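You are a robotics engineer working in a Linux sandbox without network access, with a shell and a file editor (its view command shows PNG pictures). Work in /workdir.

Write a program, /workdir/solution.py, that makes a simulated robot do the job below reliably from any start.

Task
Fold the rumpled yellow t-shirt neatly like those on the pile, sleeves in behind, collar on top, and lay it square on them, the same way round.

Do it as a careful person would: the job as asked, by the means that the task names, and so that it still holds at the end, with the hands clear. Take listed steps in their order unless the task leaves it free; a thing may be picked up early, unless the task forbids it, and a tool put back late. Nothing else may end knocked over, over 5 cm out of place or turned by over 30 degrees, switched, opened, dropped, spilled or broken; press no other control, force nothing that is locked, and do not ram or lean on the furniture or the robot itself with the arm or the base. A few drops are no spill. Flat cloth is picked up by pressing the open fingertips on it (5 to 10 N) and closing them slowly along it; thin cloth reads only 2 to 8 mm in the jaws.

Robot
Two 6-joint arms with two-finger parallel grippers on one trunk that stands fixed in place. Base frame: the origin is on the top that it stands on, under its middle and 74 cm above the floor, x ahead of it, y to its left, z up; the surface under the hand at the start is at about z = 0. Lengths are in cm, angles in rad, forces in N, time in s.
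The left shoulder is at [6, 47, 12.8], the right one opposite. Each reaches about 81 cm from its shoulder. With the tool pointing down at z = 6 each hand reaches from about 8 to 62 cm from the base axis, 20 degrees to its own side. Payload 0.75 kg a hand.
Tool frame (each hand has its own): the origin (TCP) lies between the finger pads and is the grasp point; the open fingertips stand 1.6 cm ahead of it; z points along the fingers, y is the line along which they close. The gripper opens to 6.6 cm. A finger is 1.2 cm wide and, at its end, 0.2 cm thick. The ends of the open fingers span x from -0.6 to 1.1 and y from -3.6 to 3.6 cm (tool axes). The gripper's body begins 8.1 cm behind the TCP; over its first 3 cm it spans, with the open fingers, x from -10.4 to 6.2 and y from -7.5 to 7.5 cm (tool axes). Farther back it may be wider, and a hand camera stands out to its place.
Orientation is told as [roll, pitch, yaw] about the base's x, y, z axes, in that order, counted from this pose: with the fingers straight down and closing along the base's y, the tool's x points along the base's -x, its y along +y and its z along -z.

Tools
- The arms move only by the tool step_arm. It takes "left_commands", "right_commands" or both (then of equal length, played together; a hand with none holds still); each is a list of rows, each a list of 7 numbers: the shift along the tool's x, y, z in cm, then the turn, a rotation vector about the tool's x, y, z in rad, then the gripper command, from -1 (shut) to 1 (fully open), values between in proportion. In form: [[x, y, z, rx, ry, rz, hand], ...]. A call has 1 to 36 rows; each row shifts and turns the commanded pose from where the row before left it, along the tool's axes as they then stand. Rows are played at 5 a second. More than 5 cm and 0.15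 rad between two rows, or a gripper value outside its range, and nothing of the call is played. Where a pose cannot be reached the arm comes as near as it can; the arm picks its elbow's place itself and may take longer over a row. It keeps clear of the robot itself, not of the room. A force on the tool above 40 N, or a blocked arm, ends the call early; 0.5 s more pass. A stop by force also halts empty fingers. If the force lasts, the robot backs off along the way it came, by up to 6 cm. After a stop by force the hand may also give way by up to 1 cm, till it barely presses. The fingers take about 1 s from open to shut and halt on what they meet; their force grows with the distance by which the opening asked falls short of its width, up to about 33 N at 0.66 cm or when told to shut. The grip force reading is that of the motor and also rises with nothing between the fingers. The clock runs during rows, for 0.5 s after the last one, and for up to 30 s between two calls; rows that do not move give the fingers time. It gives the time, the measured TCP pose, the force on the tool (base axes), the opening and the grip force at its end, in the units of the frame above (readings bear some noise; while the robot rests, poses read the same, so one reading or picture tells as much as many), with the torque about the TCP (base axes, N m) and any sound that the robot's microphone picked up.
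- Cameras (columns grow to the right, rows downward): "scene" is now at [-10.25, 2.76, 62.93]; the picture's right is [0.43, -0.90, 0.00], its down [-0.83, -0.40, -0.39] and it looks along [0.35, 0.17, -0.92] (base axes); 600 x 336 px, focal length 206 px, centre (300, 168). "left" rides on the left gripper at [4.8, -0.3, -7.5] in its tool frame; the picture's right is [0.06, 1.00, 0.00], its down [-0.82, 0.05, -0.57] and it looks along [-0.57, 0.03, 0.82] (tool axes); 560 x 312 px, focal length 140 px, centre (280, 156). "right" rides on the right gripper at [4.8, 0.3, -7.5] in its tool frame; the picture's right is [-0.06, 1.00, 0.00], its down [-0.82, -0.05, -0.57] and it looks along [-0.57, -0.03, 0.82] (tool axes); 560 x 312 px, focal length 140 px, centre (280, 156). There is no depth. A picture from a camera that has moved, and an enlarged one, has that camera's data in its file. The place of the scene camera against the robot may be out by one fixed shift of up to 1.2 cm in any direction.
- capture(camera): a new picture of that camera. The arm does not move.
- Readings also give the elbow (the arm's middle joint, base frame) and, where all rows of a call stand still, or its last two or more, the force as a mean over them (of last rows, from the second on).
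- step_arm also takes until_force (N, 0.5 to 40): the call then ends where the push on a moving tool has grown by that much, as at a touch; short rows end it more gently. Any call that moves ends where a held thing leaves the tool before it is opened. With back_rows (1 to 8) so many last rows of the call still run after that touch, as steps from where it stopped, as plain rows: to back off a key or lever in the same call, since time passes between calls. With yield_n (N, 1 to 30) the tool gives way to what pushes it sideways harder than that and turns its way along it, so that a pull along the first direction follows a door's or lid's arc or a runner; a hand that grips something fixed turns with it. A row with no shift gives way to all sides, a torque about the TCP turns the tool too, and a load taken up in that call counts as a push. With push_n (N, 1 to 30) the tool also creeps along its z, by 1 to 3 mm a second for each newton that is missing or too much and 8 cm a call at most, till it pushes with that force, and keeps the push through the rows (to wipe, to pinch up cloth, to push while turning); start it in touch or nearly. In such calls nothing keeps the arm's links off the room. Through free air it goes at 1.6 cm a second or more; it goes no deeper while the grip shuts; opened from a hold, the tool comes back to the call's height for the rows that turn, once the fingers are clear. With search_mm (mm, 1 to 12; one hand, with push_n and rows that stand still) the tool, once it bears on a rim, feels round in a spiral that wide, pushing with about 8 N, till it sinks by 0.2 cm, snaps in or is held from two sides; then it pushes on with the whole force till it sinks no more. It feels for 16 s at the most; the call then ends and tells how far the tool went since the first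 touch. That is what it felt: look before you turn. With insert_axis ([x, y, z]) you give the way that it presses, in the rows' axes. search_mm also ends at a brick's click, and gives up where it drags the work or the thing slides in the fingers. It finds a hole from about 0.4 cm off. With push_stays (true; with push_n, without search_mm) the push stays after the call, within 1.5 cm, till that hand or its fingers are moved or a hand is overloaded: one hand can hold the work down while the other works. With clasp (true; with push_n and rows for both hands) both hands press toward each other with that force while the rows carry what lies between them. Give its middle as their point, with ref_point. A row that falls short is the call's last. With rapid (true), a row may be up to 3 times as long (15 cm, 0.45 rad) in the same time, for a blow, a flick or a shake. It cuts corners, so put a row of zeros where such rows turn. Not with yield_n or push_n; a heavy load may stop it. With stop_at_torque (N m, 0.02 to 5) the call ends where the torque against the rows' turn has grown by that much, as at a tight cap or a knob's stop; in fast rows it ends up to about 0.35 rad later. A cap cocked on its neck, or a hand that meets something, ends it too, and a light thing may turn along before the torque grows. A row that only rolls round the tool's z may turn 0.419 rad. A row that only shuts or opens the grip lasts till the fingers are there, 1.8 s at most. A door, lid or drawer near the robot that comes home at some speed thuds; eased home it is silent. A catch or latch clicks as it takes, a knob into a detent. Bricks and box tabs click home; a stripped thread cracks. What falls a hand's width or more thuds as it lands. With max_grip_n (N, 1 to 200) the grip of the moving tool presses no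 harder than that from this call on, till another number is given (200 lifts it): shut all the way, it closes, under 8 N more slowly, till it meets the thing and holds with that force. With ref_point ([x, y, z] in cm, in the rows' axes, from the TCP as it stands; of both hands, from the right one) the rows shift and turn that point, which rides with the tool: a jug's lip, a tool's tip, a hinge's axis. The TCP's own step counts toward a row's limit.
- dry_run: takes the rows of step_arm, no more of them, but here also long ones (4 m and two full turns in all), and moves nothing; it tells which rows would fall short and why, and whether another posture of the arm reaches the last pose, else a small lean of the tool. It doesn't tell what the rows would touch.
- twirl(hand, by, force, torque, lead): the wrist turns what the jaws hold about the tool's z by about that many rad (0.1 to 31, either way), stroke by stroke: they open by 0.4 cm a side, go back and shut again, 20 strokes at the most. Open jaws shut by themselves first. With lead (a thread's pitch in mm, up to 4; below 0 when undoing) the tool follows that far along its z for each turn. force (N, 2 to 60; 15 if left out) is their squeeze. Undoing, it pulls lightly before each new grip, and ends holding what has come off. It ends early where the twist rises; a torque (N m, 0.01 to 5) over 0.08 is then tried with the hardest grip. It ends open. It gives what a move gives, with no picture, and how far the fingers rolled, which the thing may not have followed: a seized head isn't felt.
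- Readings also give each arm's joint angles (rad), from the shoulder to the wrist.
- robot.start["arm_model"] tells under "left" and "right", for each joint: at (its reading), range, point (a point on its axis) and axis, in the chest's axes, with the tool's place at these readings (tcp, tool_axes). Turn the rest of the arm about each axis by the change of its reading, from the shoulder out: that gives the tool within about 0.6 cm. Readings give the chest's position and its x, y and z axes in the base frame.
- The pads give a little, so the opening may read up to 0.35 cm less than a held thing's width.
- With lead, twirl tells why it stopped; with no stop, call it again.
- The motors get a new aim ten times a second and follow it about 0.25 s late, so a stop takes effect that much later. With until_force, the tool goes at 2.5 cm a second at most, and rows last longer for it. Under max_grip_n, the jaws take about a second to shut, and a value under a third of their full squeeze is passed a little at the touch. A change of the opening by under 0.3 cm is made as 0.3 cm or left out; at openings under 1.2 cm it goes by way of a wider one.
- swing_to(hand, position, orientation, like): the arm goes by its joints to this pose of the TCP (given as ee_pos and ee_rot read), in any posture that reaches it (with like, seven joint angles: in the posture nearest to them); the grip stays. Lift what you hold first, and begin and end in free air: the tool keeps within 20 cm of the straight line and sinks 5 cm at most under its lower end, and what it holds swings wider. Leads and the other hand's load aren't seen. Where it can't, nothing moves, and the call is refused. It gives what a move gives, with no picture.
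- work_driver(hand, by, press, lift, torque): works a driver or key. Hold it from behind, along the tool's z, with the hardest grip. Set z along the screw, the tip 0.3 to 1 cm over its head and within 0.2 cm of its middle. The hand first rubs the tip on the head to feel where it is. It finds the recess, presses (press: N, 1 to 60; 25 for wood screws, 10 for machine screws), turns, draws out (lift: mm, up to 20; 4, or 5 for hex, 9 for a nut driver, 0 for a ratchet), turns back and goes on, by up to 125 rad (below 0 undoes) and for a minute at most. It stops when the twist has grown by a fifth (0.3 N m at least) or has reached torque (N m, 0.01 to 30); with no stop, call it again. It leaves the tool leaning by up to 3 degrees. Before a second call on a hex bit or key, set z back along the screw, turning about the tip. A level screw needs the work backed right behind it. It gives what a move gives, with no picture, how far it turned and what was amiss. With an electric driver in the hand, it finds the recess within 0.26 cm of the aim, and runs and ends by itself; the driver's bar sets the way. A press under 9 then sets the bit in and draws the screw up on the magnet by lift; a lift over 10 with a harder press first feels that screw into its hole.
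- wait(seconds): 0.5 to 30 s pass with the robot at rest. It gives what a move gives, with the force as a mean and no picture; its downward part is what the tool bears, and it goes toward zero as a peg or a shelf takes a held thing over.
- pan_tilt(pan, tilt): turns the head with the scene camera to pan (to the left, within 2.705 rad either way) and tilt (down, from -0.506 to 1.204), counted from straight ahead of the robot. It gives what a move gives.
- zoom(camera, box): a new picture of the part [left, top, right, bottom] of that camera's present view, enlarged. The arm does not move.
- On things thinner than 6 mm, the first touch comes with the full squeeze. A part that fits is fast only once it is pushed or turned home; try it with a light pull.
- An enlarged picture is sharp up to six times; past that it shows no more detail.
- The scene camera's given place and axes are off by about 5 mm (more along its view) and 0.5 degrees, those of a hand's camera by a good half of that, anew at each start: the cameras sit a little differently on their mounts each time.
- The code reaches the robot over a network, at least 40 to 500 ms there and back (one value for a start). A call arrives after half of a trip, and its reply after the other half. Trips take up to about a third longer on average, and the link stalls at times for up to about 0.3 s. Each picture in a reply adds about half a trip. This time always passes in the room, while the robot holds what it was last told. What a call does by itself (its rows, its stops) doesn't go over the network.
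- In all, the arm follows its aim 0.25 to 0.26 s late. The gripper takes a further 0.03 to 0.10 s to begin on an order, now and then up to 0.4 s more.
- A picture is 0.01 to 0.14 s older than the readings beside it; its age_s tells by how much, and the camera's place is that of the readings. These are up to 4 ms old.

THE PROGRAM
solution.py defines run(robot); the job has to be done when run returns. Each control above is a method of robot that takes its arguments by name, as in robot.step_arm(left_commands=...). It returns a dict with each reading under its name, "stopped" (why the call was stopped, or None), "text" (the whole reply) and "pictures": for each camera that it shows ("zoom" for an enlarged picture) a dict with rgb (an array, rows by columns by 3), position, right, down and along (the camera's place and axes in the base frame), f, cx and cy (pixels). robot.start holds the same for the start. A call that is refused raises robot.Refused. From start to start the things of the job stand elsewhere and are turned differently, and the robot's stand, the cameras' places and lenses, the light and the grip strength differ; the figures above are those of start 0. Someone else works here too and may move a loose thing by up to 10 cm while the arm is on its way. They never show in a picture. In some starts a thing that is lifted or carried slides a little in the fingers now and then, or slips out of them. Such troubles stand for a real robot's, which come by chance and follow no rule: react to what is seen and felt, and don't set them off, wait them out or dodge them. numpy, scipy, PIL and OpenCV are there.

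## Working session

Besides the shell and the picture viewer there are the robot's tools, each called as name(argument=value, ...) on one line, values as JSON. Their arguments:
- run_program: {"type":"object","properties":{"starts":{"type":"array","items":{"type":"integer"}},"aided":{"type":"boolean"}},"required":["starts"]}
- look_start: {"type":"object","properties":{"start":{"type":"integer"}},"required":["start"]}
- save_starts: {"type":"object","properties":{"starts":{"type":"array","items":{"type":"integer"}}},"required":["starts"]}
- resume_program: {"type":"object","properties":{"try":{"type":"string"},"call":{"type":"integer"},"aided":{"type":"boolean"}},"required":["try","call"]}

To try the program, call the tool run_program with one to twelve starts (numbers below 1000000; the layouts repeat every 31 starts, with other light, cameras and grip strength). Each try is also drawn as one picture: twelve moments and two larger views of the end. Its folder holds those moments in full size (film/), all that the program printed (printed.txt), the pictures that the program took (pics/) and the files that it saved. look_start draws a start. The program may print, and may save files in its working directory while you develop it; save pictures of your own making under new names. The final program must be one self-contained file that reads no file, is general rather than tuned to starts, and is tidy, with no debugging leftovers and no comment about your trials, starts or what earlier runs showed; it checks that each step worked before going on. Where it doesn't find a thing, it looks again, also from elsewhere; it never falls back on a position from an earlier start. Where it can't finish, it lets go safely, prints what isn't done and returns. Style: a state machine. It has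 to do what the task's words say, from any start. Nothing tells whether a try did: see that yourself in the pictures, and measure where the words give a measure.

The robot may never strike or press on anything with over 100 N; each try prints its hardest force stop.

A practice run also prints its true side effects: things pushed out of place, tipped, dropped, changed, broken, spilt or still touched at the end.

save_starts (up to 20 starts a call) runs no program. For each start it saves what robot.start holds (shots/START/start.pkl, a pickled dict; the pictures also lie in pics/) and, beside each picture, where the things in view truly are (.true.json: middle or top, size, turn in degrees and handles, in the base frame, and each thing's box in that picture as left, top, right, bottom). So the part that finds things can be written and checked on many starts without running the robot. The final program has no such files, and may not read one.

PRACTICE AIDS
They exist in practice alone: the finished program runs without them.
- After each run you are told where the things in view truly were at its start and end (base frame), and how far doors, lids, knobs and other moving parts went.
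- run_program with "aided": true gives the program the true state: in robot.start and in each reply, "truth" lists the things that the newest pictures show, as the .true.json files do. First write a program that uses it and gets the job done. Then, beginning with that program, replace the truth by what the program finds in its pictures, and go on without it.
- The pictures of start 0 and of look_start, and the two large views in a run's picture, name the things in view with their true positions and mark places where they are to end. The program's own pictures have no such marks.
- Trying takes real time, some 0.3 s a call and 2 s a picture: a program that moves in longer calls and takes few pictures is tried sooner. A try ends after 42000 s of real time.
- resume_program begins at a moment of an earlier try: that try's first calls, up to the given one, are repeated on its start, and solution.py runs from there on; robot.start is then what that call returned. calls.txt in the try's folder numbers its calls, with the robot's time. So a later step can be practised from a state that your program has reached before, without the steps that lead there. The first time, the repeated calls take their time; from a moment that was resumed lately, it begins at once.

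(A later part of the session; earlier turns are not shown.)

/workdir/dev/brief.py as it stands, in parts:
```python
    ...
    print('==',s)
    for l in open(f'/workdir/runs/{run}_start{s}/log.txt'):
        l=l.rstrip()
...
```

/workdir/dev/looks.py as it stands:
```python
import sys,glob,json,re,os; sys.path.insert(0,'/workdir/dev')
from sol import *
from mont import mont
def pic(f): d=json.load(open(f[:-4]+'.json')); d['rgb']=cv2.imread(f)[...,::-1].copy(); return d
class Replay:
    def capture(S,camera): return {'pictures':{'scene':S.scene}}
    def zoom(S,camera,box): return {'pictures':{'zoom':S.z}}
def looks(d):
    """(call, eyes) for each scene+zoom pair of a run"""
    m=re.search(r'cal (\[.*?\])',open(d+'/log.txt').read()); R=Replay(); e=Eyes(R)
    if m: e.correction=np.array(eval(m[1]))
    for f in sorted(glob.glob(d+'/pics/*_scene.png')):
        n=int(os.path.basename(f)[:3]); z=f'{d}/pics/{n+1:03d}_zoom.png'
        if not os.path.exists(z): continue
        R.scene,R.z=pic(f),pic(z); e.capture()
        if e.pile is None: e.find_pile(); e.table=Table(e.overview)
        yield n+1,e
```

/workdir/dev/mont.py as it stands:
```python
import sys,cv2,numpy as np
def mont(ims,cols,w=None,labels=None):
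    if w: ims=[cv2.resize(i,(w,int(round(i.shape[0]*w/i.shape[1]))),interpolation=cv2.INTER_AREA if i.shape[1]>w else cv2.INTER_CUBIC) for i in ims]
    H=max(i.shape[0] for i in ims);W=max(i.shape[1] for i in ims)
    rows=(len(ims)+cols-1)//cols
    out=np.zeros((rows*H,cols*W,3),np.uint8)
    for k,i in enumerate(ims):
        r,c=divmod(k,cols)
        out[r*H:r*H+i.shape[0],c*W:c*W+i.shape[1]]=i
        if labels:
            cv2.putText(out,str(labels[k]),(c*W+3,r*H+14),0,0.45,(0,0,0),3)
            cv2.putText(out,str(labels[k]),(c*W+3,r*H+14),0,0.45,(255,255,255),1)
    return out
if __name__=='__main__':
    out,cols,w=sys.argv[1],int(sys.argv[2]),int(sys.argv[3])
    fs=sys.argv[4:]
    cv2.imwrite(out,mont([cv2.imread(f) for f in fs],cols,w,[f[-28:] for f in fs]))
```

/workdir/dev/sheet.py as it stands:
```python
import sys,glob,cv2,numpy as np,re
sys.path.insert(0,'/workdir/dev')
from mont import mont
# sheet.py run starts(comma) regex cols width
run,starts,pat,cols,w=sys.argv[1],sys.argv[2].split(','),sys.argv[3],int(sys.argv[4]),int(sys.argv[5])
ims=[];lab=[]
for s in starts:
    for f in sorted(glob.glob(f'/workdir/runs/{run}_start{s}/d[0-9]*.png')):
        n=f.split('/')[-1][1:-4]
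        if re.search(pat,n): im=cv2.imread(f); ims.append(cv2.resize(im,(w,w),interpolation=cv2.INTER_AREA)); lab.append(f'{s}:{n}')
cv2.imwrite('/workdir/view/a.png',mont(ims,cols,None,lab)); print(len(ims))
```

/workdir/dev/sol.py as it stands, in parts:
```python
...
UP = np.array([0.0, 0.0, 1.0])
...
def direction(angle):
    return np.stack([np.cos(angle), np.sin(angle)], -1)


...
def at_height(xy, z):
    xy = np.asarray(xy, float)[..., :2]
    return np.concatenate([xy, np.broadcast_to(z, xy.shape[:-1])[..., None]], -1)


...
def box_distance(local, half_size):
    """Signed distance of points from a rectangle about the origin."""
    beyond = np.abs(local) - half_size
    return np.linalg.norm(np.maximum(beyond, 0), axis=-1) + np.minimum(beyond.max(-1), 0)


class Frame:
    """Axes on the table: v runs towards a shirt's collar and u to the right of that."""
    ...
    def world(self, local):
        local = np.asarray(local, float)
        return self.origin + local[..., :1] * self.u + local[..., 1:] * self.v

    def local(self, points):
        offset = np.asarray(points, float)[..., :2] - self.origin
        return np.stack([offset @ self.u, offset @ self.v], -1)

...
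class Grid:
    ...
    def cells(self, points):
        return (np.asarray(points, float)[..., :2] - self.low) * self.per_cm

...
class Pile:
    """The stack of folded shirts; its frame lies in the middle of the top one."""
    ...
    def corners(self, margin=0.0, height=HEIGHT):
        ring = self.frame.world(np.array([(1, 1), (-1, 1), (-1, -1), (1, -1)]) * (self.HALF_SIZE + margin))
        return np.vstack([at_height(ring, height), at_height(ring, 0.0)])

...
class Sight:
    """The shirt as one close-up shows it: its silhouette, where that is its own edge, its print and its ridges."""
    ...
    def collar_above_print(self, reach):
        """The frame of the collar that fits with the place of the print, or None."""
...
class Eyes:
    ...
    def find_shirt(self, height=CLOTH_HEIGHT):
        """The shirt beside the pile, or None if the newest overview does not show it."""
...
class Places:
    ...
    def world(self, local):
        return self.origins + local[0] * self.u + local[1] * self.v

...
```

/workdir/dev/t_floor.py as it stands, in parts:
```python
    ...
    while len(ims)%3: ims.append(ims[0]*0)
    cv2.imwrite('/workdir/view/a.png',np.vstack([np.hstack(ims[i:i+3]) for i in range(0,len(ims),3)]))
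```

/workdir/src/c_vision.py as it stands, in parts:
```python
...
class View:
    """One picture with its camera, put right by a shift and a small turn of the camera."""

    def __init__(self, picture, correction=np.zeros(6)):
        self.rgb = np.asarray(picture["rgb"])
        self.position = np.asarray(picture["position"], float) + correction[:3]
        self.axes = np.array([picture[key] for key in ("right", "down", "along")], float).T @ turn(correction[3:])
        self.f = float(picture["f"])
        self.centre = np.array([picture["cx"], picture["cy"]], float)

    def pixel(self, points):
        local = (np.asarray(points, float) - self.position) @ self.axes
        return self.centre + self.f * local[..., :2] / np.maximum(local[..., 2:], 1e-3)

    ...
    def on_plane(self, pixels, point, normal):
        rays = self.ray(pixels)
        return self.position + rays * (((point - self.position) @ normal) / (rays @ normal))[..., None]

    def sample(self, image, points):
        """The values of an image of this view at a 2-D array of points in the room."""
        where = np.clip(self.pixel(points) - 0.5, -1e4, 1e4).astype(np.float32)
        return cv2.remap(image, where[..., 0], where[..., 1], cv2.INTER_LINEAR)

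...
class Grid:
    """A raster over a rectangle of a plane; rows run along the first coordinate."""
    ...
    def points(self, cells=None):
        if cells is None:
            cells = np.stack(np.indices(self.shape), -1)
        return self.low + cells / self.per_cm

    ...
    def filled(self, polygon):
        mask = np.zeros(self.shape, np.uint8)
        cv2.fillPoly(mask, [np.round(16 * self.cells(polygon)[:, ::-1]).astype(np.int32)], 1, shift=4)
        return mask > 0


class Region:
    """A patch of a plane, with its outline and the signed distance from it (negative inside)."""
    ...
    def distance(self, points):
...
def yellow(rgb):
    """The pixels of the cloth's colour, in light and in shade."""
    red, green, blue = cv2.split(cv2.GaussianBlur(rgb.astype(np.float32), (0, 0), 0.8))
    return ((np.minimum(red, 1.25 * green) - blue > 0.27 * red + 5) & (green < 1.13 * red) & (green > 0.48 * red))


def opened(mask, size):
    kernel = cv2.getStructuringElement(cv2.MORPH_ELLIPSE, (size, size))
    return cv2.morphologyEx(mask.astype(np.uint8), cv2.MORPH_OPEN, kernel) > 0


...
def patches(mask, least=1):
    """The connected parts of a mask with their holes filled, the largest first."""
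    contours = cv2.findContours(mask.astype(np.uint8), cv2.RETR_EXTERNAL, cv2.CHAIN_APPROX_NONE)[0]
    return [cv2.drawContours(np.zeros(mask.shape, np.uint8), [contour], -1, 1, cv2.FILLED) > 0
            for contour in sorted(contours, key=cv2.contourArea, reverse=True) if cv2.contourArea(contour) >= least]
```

```bash
cd /workdir; cat > /tmp/endchk.py <<'E'
import sys; sys.path.insert(0,'/workdir/dev')
from looks import *
ims=[]
for d in sys.argv[1:]:
    d='/workdir/runs/'+d; log=open(d+'/log.txt').read()
    m=re.search(r'cal (\[.*?\])',log); corr=np.array(eval(m[1])) if m else np.array(eval(open(d+'/states.txt').readline().split(' ',1)[1])['correction'])
    p=eval(re.findall(r'END pile (\[.*?\])',log)[-1]); pile=Pile(Frame(p[:2],p[2]))
    z=sorted(glob.glob(d+'/pics/*_zoom.png'))[-1]; view=View(pic(z),corr); H=8.4
    grid=Grid(pile.frame.origin-24,pile.frame.origin+24,6)
    mask=view.sample(255*yellow(view.rgb).astype(np.uint8),at_height(grid.points(),H))>127
    sil=Region(grid,patches(opened(mask,3),30*36)[0]); s=Sight(view,sil,np.ones(len(sil.outline),bool),H); F=pile.frame
    c,r=cv2.minEnclosingCircle(s.print.astype(np.float32))
    hull=np.vstack([pile.corners(0.25),pile.corners(0.25,H)])
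    q=view.on_plane(view.pixel(hull),H*UP,UP)[:,:2]; R=Region(grid,grid.filled(cv2.convexHull(q.astype(np.float32))[:,0]))
    rad=np.linalg.norm(s.print-c,axis=1)
    L=F.local(s.ridges); ins=box_distance(L-(0,-2),np.array([6.5,7]))<0
    print(d[-12:],'print',F.local(np.array(c)).round(1),'r %.1f area %.0f gap %.1f'%(r,len(s.print)/36,((rad>2.3)&(rad<2.9)).sum()/36),'out %.1f'%R.distance(sil.outline).max(),'ridges %.0f'%(ins.sum()/36), 'steep %.0f'%((np.linalg.norm(s.slopes,axis=1)[ins]>0.3).sum()/36))
    t=(np.arange(36*12)+.5)/12-18; im=view.sample(view.rgb,at_height(F.world(np.stack(np.meshgrid(t,-t),-1)),H))[...,::-1].copy()
    px=lambda P:np.round(np.stack([F.local(P)[:,0]+18,18-F.local(P)[:,1]],-1)*12).astype(int)
    im2=im.copy()
    for a in px(s.ridges): im2[np.clip(a[1],0,431),np.clip(a[0],0,431)]=(255,0,0)
    for a in px(R.outline): cv2.circle(im2,tuple(map(int,a)),1,(0,0,255),-1)
    ims.append(np.vstack([im,im2]))
cv2.imwrite('/workdir/view/a.png',cv2.resize(np.hstack(ims),None,fx=.75,fy=.75,interpolation=cv2.INTER_AREA))
E
ls -d runs/025*; python /tmp/endchk.py 026_start56 026_start40 026_start12 026_start45 026_start60 $(cd runs; ls -d 025*); sed -n 1,116p src/c_vision.py
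```

```text
runs/025_start25
/026_start56 print [ 0.7 -2.8] r 5.4 area 55 gap 3.8 out 1.0 ridges 12 steep 1
/026_start40 print [ 2.2 -2.5] r 5.8 area 56 gap 4.4 out 1.9 ridges 3 steep 0
/026_start12 print [ 0.6 -5.5] r 6.1 area 48 gap 5.3 out 2.6 ridges 23 steep 7
/026_start45 print [-0.4 -4.2] r 6.6 area 53 gap 5.0 out 1.2 ridges 15 steep 2
/026_start60 print [ 1.3 -3.5] r 5.7 area 55 gap 3.3 out 0.7 ridges 13 steep 0
/025_start25 print [ 0.9 -3.2] r 5.5 area 59 gap 2.6 out 0.5 ridges 9 steep 1


# ---------------------------------------------------------------- pictures

class View:
    """One picture with its camera, put right by a shift and a small turn of the camera."""

    def __init__(self, picture, correction=np.zeros(6)):
        self.rgb = np.asarray(picture["rgb"])
        self.position = np.asarray(picture["position"], float) + correction[:3]
        self.axes = np.array([picture[key] for key in ("right", "down", "along")], float).T @ turn(correction[3:])
        self.f = float(picture["f"])
        self.centre = np.array([picture["cx"], picture["cy"]], float)

    def pixel(self, points):
        local = (np.asarray(points, float) - self.position) @ self.axes
        return self.centre + self.f * local[..., :2] / np.maximum(local[..., 2:], 1e-3)

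    def ray(self, pixels):
        return unit(at_height((np.asarray(pixels, float) - self.centre) / self.f, 1.0) @ self.axes.T)

    def on_plane(self, pixels, point, normal):
        rays = self.ray(pixels)
        return self.position + rays * (((point - self.position) @ normal) / (rays @ normal))[..., None]

    def sample(self, image, points):
        """The values of an image of this view at a 2-D array of points in the room."""
        where = np.clip(self.pixel(points) - 0.5, -1e4, 1e4).astype(np.float32)
        return cv2.remap(image, where[..., 0], where[..., 1], cv2.INTER_LINEAR)

    def covered_by(self, corners):
        """The pixels inside the convex hull of some points in the room."""
        mask = np.zeros(self.rgb.shape[:2], np.uint8)
        if ((corners - self.position) @ self.axes[:, 2]).min() > 1:
            cv2.fillConvexPoly(mask, cv2.convexHull(np.round(self.pixel(corners) - 0.5).astype(np.int32)), 1)
        return mask > 0


class Grid:
    """A raster over a rectangle of a plane; rows run along the first coordinate."""

    def __init__(self, low, high, per_cm):
        self.low, self.per_cm = np.asarray(low, float), per_cm
        self.shape = tuple(np.ceil((np.asarray(high) - self.low) * per_cm).astype(int))

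    def points(self, cells=None):
        if cells is None:
            cells = np.stack(np.indices(self.shape), -1)
        return self.low + cells / self.per_cm

    def cells(self, points):
        return (np.asarray(points, float)[..., :2] - self.low) * self.per_cm

    def filled(self, polygon):
        mask = np.zeros(self.shape, np.uint8)
        cv2.fillPoly(mask, [np.round(16 * self.cells(polygon)[:, ::-1]).astype(np.int32)], 1, shift=4)
        return mask > 0


class Region:
    """A patch of a plane, with its outline and the signed distance from it (negative inside)."""

    def __init__(self, grid, mask):
        self.grid, self.mask = grid, mask
        inside = mask.astype(np.uint8)
        outer = cv2.distanceTransform(1 - inside, cv2.DIST_L2, cv2.DIST_MASK_PRECISE)
        inner = cv2.distanceTransform(inside, cv2.DIST_L2, cv2.DIST_MASK_PRECISE)
        self.field = cv2.GaussianBlur(np.where(mask, 0.5 - inner, outer - 0.5) / grid.per_cm, (0, 0), 0.8)
        contour = max(cv2.findContours(inside, cv2.RETR_EXTERNAL, cv2.CHAIN_APPROX_NONE)[0], key=len)
        self.outline = resampled(grid.points(contour[:, 0, ::-1]), 0.25)
        self.area = mask.sum() / grid.per_cm ** 2
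        self.centre = grid.points(np.argwhere(mask).mean(0))

    def distance(self, points):
        cells = self.grid.cells(points)
        held = np.clip(cells, 0, np.array(self.grid.shape) - 1.001)
        whole = held.astype(int)
        i, j = whole[..., 0], whole[..., 1]
        a, b = held[..., 0] - i, held[..., 1] - j
        field = self.field
        return ((field[i, j] * (1 - b) + field[i, j + 1] * b) * (1 - a)
                + (field[i + 1, j] * (1 - b) + field[i + 1, j + 1] * b) * a
                + np.abs(cells - held).sum(-1) / self.grid.per_cm)

    def nearest_edge(self, point):
        return self.outline[np.linalg.norm(self.outline - point, axis=1).argmin()]


def resampled(polygon, spacing):
    """Evenly spaced points round a closed polygon."""
    closed = np.vstack([polygon, polygon[:1]])
    along = np.concatenate([[0], np.cumsum(np.linalg.norm(np.diff(closed, axis=0), axis=1))])
    marks = np.linspace(0, along[-1], max(3, round(along[-1] / spacing)), endpoint=False)
    return np.stack([np.interp(marks, along, closed[:, k]) for k in (0, 1)], -1)


def yellow(rgb):
    """The pixels of the cloth's colour, in light and in shade."""
    red, green, blue = cv2.split(cv2.GaussianBlur(rgb.astype(np.float32), (0, 0), 0.8))
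    return ((np.minimum(red, 1.25 * green) - blue > 0.27 * red + 5) & (green < 1.13 * red) & (green > 0.48 * red))


def opened(mask, size):
    kernel = cv2.getStructuringElement(cv2.MORPH_ELLIPSE, (size, size))
    return cv2.morphologyEx(mask.astype(np.uint8), cv2.MORPH_OPEN, kernel) > 0


def widened(mask, size):
    return cv2.dilate(mask.astype(np.uint8), cv2.getStructuringElement(cv2.MORPH_ELLIPSE, (size, size))) > 0


def patches(mask, least=1):
    """The connected parts of a mask with their holes filled, the largest first."""
    contours = cv2.findContours(mask.astype(np.uint8), cv2.RETR_EXTERNAL, cv2.CHAIN_APPROX_NONE)[0]
    return [cv2.drawContours(np.zeros(mask.shape, np.uint8), [contour], -1, 1, cv2.FILLED) > 0
            for contour in sorted(contours, key=cv2.contourArea, reverse=True) if cv2.contourArea(contour) >= least]
```

View /workdir/view/a.png

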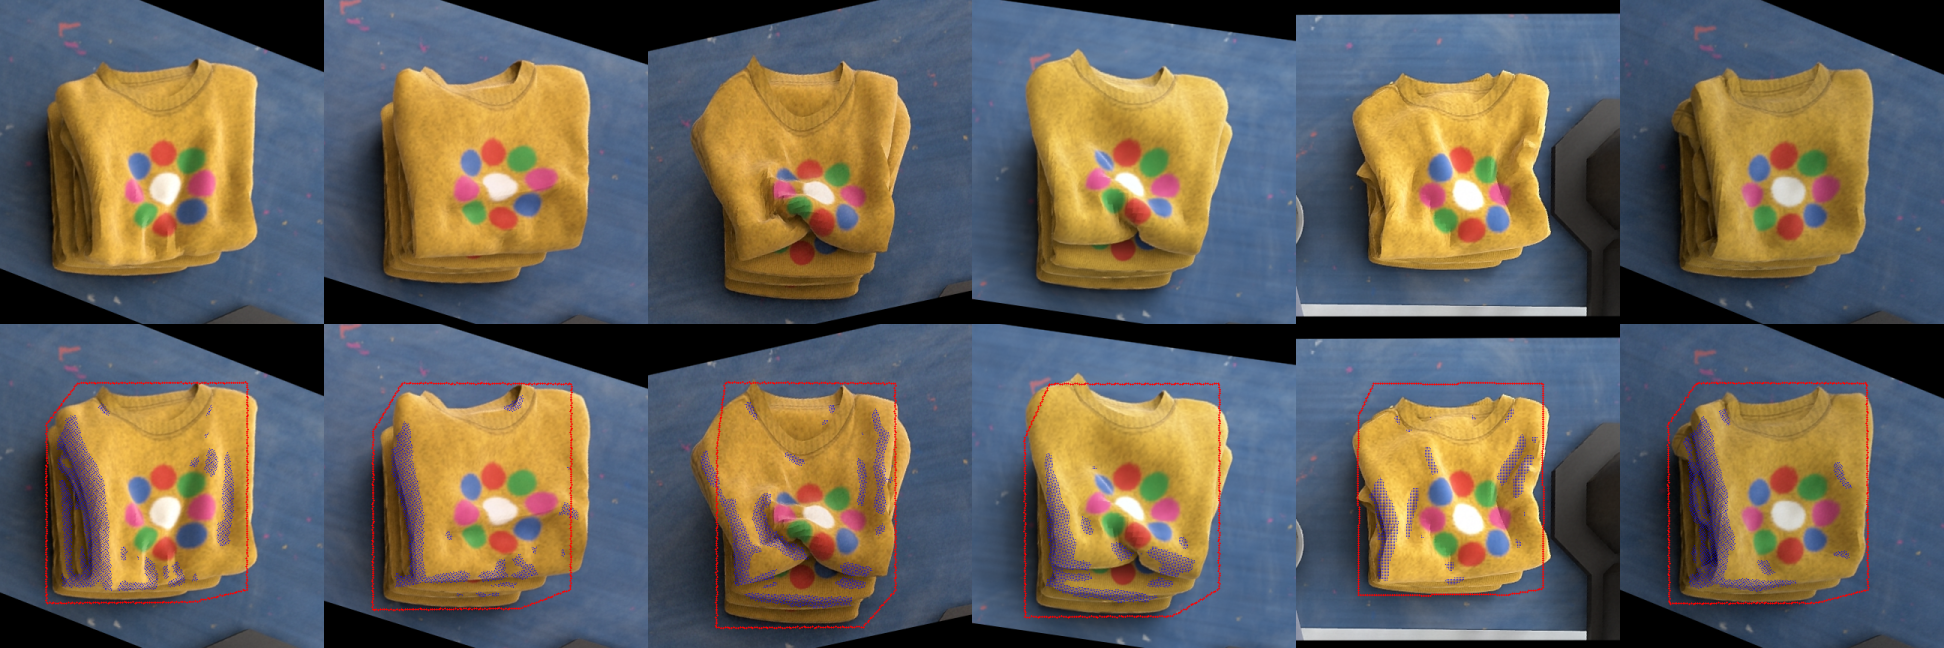

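```bash
cd /workdir; cat > /tmp/warp.py <<'E'
import sys; sys.path.insert(0,'/workdir/dev')
from looks import *
def region(s):
    g=s.silhouette.grid; m=np.zeros(g.shape,bool); c=np.round(g.cells(s.print)).astype(int); m[c[:,0],c[:,1]]=1; return Region(g,m)
ring=direction(np.arange(8)*math.pi/4); rim=direction(np.arange(12)*math.pi/6)
def T(a,b,c): return np.vstack([(a*ring[:,None]+b*rim).reshape(-1,2),c*rim,c*rim])
def warp(s,angle,free=False):
    R=region(s)
    if free:
        f=least_squares(lambda v:R.distance(Frame(v[:2],v[2]/4).world(T(*v[3:]))),[*s.print_middle,4*angle,4.2,1.25,1.9]); return f.x[3:].round(2),np.sqrt(np.mean(f.fun**2)).round(2)
    f=least_squares(lambda v:R.distance(Frame(v[:2],v[2]/4).world(T(4.2,1.25,1.8))),[*s.print_middle,4*angle]); return round(math.degrees(f.x[2]/4-angle)),np.sqrt(np.mean(f.fun**2)).round(2),f.x[:2]
for d in sys.argv[1:]:
    d='/workdir/runs/'+d; log=open(d+'/log.txt').read(); st={int(l.split()[0]):eval(l.split(' ',1)[1]) for l in open(d+'/states.txt')}; o=[]
    if '026' in d:
      for n,e in looks(d):
        for k in st:
            if 0<=n-k<=40 and st[k]['laid_in'] and abs(len([f for f in glob.glob(d+'/pics/*') if 0])+0)==0: pass
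        s=e.find_shirt(1.0)
        if s is None or s.print_middle is None or s.silhouette.area<300: continue
        c=s.collar_above_print(8)
        if c is None: continue
        o.append('A%.0f %s %s'%(s.silhouette.area,warp(s,c.angle)[:2],warp(s,c.angle,True) if s.silhouette.area>1250 else ''))
    print(d[-8:],' | '.join(o).replace('np.float64',''))
    if 'END pile' not in log: continue
    m=re.search(r'cal (\[.*?\])',log); corr=np.array(eval(m[1])) if m else np.array(list(st.values())[0]['correction'])
    p=eval(re.findall(r'END pile (\[.*?\])',log)[-1]); pile=Pile(Frame(p[:2],p[2]))
    z=sorted(glob.glob(d+'/pics/*_zoom.png'))[-1]; view=View(pic(z),corr); H=8.4
    grid=Grid(pile.frame.origin-24,pile.frame.origin+24,6)
    mask=view.sample(255*yellow(view.rgb).astype(np.uint8),at_height(grid.points(),H))>127
    sil=Region(grid,patches(opened(mask,3),30*36)[0]); s=Sight(view,sil,np.ones(len(sil.outline),bool),H); w=warp(s,pile.frame.angle)
    print('      END',w[:2],pile.frame.local(w[2]).round(1))
E
python /tmp/warp.py 026_start56 026_start40 026_start12 026_start45 026_start60 026_start52 026_start36 026_start55 025_start25
```

```text
_start56 A1364 (-1, (0.18)) (array([4.06, 1.4 , 1.72]), (0.1)) | A1149 (1, (0.22))  | A789 (-4, (0.24))  | A436 (-1, (0.24))  | A431 (-2, (0.23)) 
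      END (5, np.float64(0.28)) [ 0.6 -2.9]
_start40 A1304 (4, (0.22)) (array([4.13, 1.38, 1.76]), (0.19)) | A1133 (5, (0.27))  | A438 (0, (0.25))  | A436 (1, (0.23)) 
      END (7, np.float64(0.3)) [ 1.6 -2.5]
_start12 A1342 (4, (0.19)) (array([3.98, 1.38, 1.66]), (0.1)) | A1096 (4, (0.18))  | A804 (-1, (0.27))  | A421 (1, (0.22))  | A423 (3, (0.22)) 
      END (7, np.float64(0.56)) [ 0.9 -4.2]
_start45 A1324 (1, (0.19)) (array([4.01, 1.4 , 1.79]), (0.11))
      END (2, np.float64(0.48)) [ 0.  -2.2]
_start60 A1353 (1, (0.22)) (array([3.99, 1.42, 1.69]), (0.15)) | A401 (-2, (0.33))  | A411 (-2, (0.28)) 
      END (5, np.float64(0.31)) [ 1.  -3.6]
_start52 A1018 (-7, (0.44))  | A1302 (-2, (0.2)) (array([4. , 1.4, 1.8]), (0.12)) | A1112 (0, (0.24))  | A787 (3, (0.31))  | A433 (0, (0.24)) 
_start36 A1313 (4, (0.2)) (array([3.98, 1.35, 1.68]), (0.13)) | A1094 (2, (0.33))  | A776 (5, (0.29)) 
_start55 A1354 (2, (0.17)) (array([4.03, 1.39, 1.75]), (0.1)) | A1174 (0, (0.32))  | A1188 (2, (0.27))  | A1154 (1, (0.31)) 
_start25 
      END (4, np.float64(0.2)) [ 0.7 -3.3]
```

```bash
cd /workdir; awk '/FOLD_IN_HALF/{f=1} f' runs/026_start52/log.txt | cut -c1-250 | head -12; python dev/sheet.py 026 52,36,40,60,12 'look_(fold_in_half|shift|give)' 6 300
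```

```text
[94] 162s/2942 FOLD_IN_HALF
   plan [0.0] 7.1 [] {'l': [(-49, 30), (-49, 36), (-49, 36)], 'r': [(101, 50), (101, 72), (101, 36)]} 0.2s
     press l r=31 tilt=30 z3.6 F3>z1.0 F18>z1.0 F9>z0.9 F9 e[ 0.2 -0.3] W0.50 10s
     press r r=67 tilt=50 z2.9 F3>z-0.0 F6>z-0.1 F11>z-0.0 F12 e[-0.5  0.4] W0.21 10s
     carry [100] 174s/3275 l [35.5 32.  12.2] lag[-0.5 -0.2 -0.3] w0.46 q[ 0.2 -0.3  2.4  0.6  0.7 -1. ] | r [45.7 20.2 11.3] lag[-0.3 -0.  -1.3] w0.19 q[ 1.   1.   0.7  0.9  0.3 -1.5]
     carry [102] 178s/3443 l [14.2 13.3  8.7] lag[ 0.5  0.6 -0.3] w0.46 q[ 1.6 -0.2  2.4 -0.7  0.6  1.3] | r [24.1  0.5  8.3] lag[ 0.1 -0.6 -0.7] w0.19 q[ 1.1  0.4  1.5  0.4  1.  -0.8]
     carry [103] 179s/3543 l [9.8 9.1 1.7] lag[ 0.7  0.6 -0.1] w0.46 q[ 1.7  0.1  2.3 -1.1  0.5  1.8] | r [19.9 -2.5  1.6] lag[ 0.1 -0.5 -0.6] w0.19 q[ 1.   0.7  1.4  0.6  1.4 -0.9]
     laid [103] 179s/3543 l err[ 0.2 -0.   0.2] w0.46 | r err[-0.   0.1  0.1] w0.19
   packet None stay 1.0 {'left': (1.8, array([-3.,  0.])), 'right': (1.9, array([3. , 2.4]))}
[108] 186s/3625 look area 428 print 63 collar 0.23 hems [] | folded (-1, 1) len 20.7 top 1.6 hem(r 3.97 s -0.16) side-1(9.6..14.4 r 0.11 b 0.3) side1(10.7..10.5 r 0.69 b 1.3) print [ -0.7 -12.4] wr 0
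       truth  neck (-0.1 0.1 0.2) own (-7.2 -9.5 0.2) (5.9 -12.3 0.1) (-2.4 -4.9 1.4) (3.9 -9.3 1.4) top 3.7 open 0.31 corners (11.4 -2.7 0.4) (-8.8 0.5 0.8) (-11.6 -18.2 1.3) (8.2 -21.3 1.2)
[108] 186s/3625 GIVE_UP
9
```

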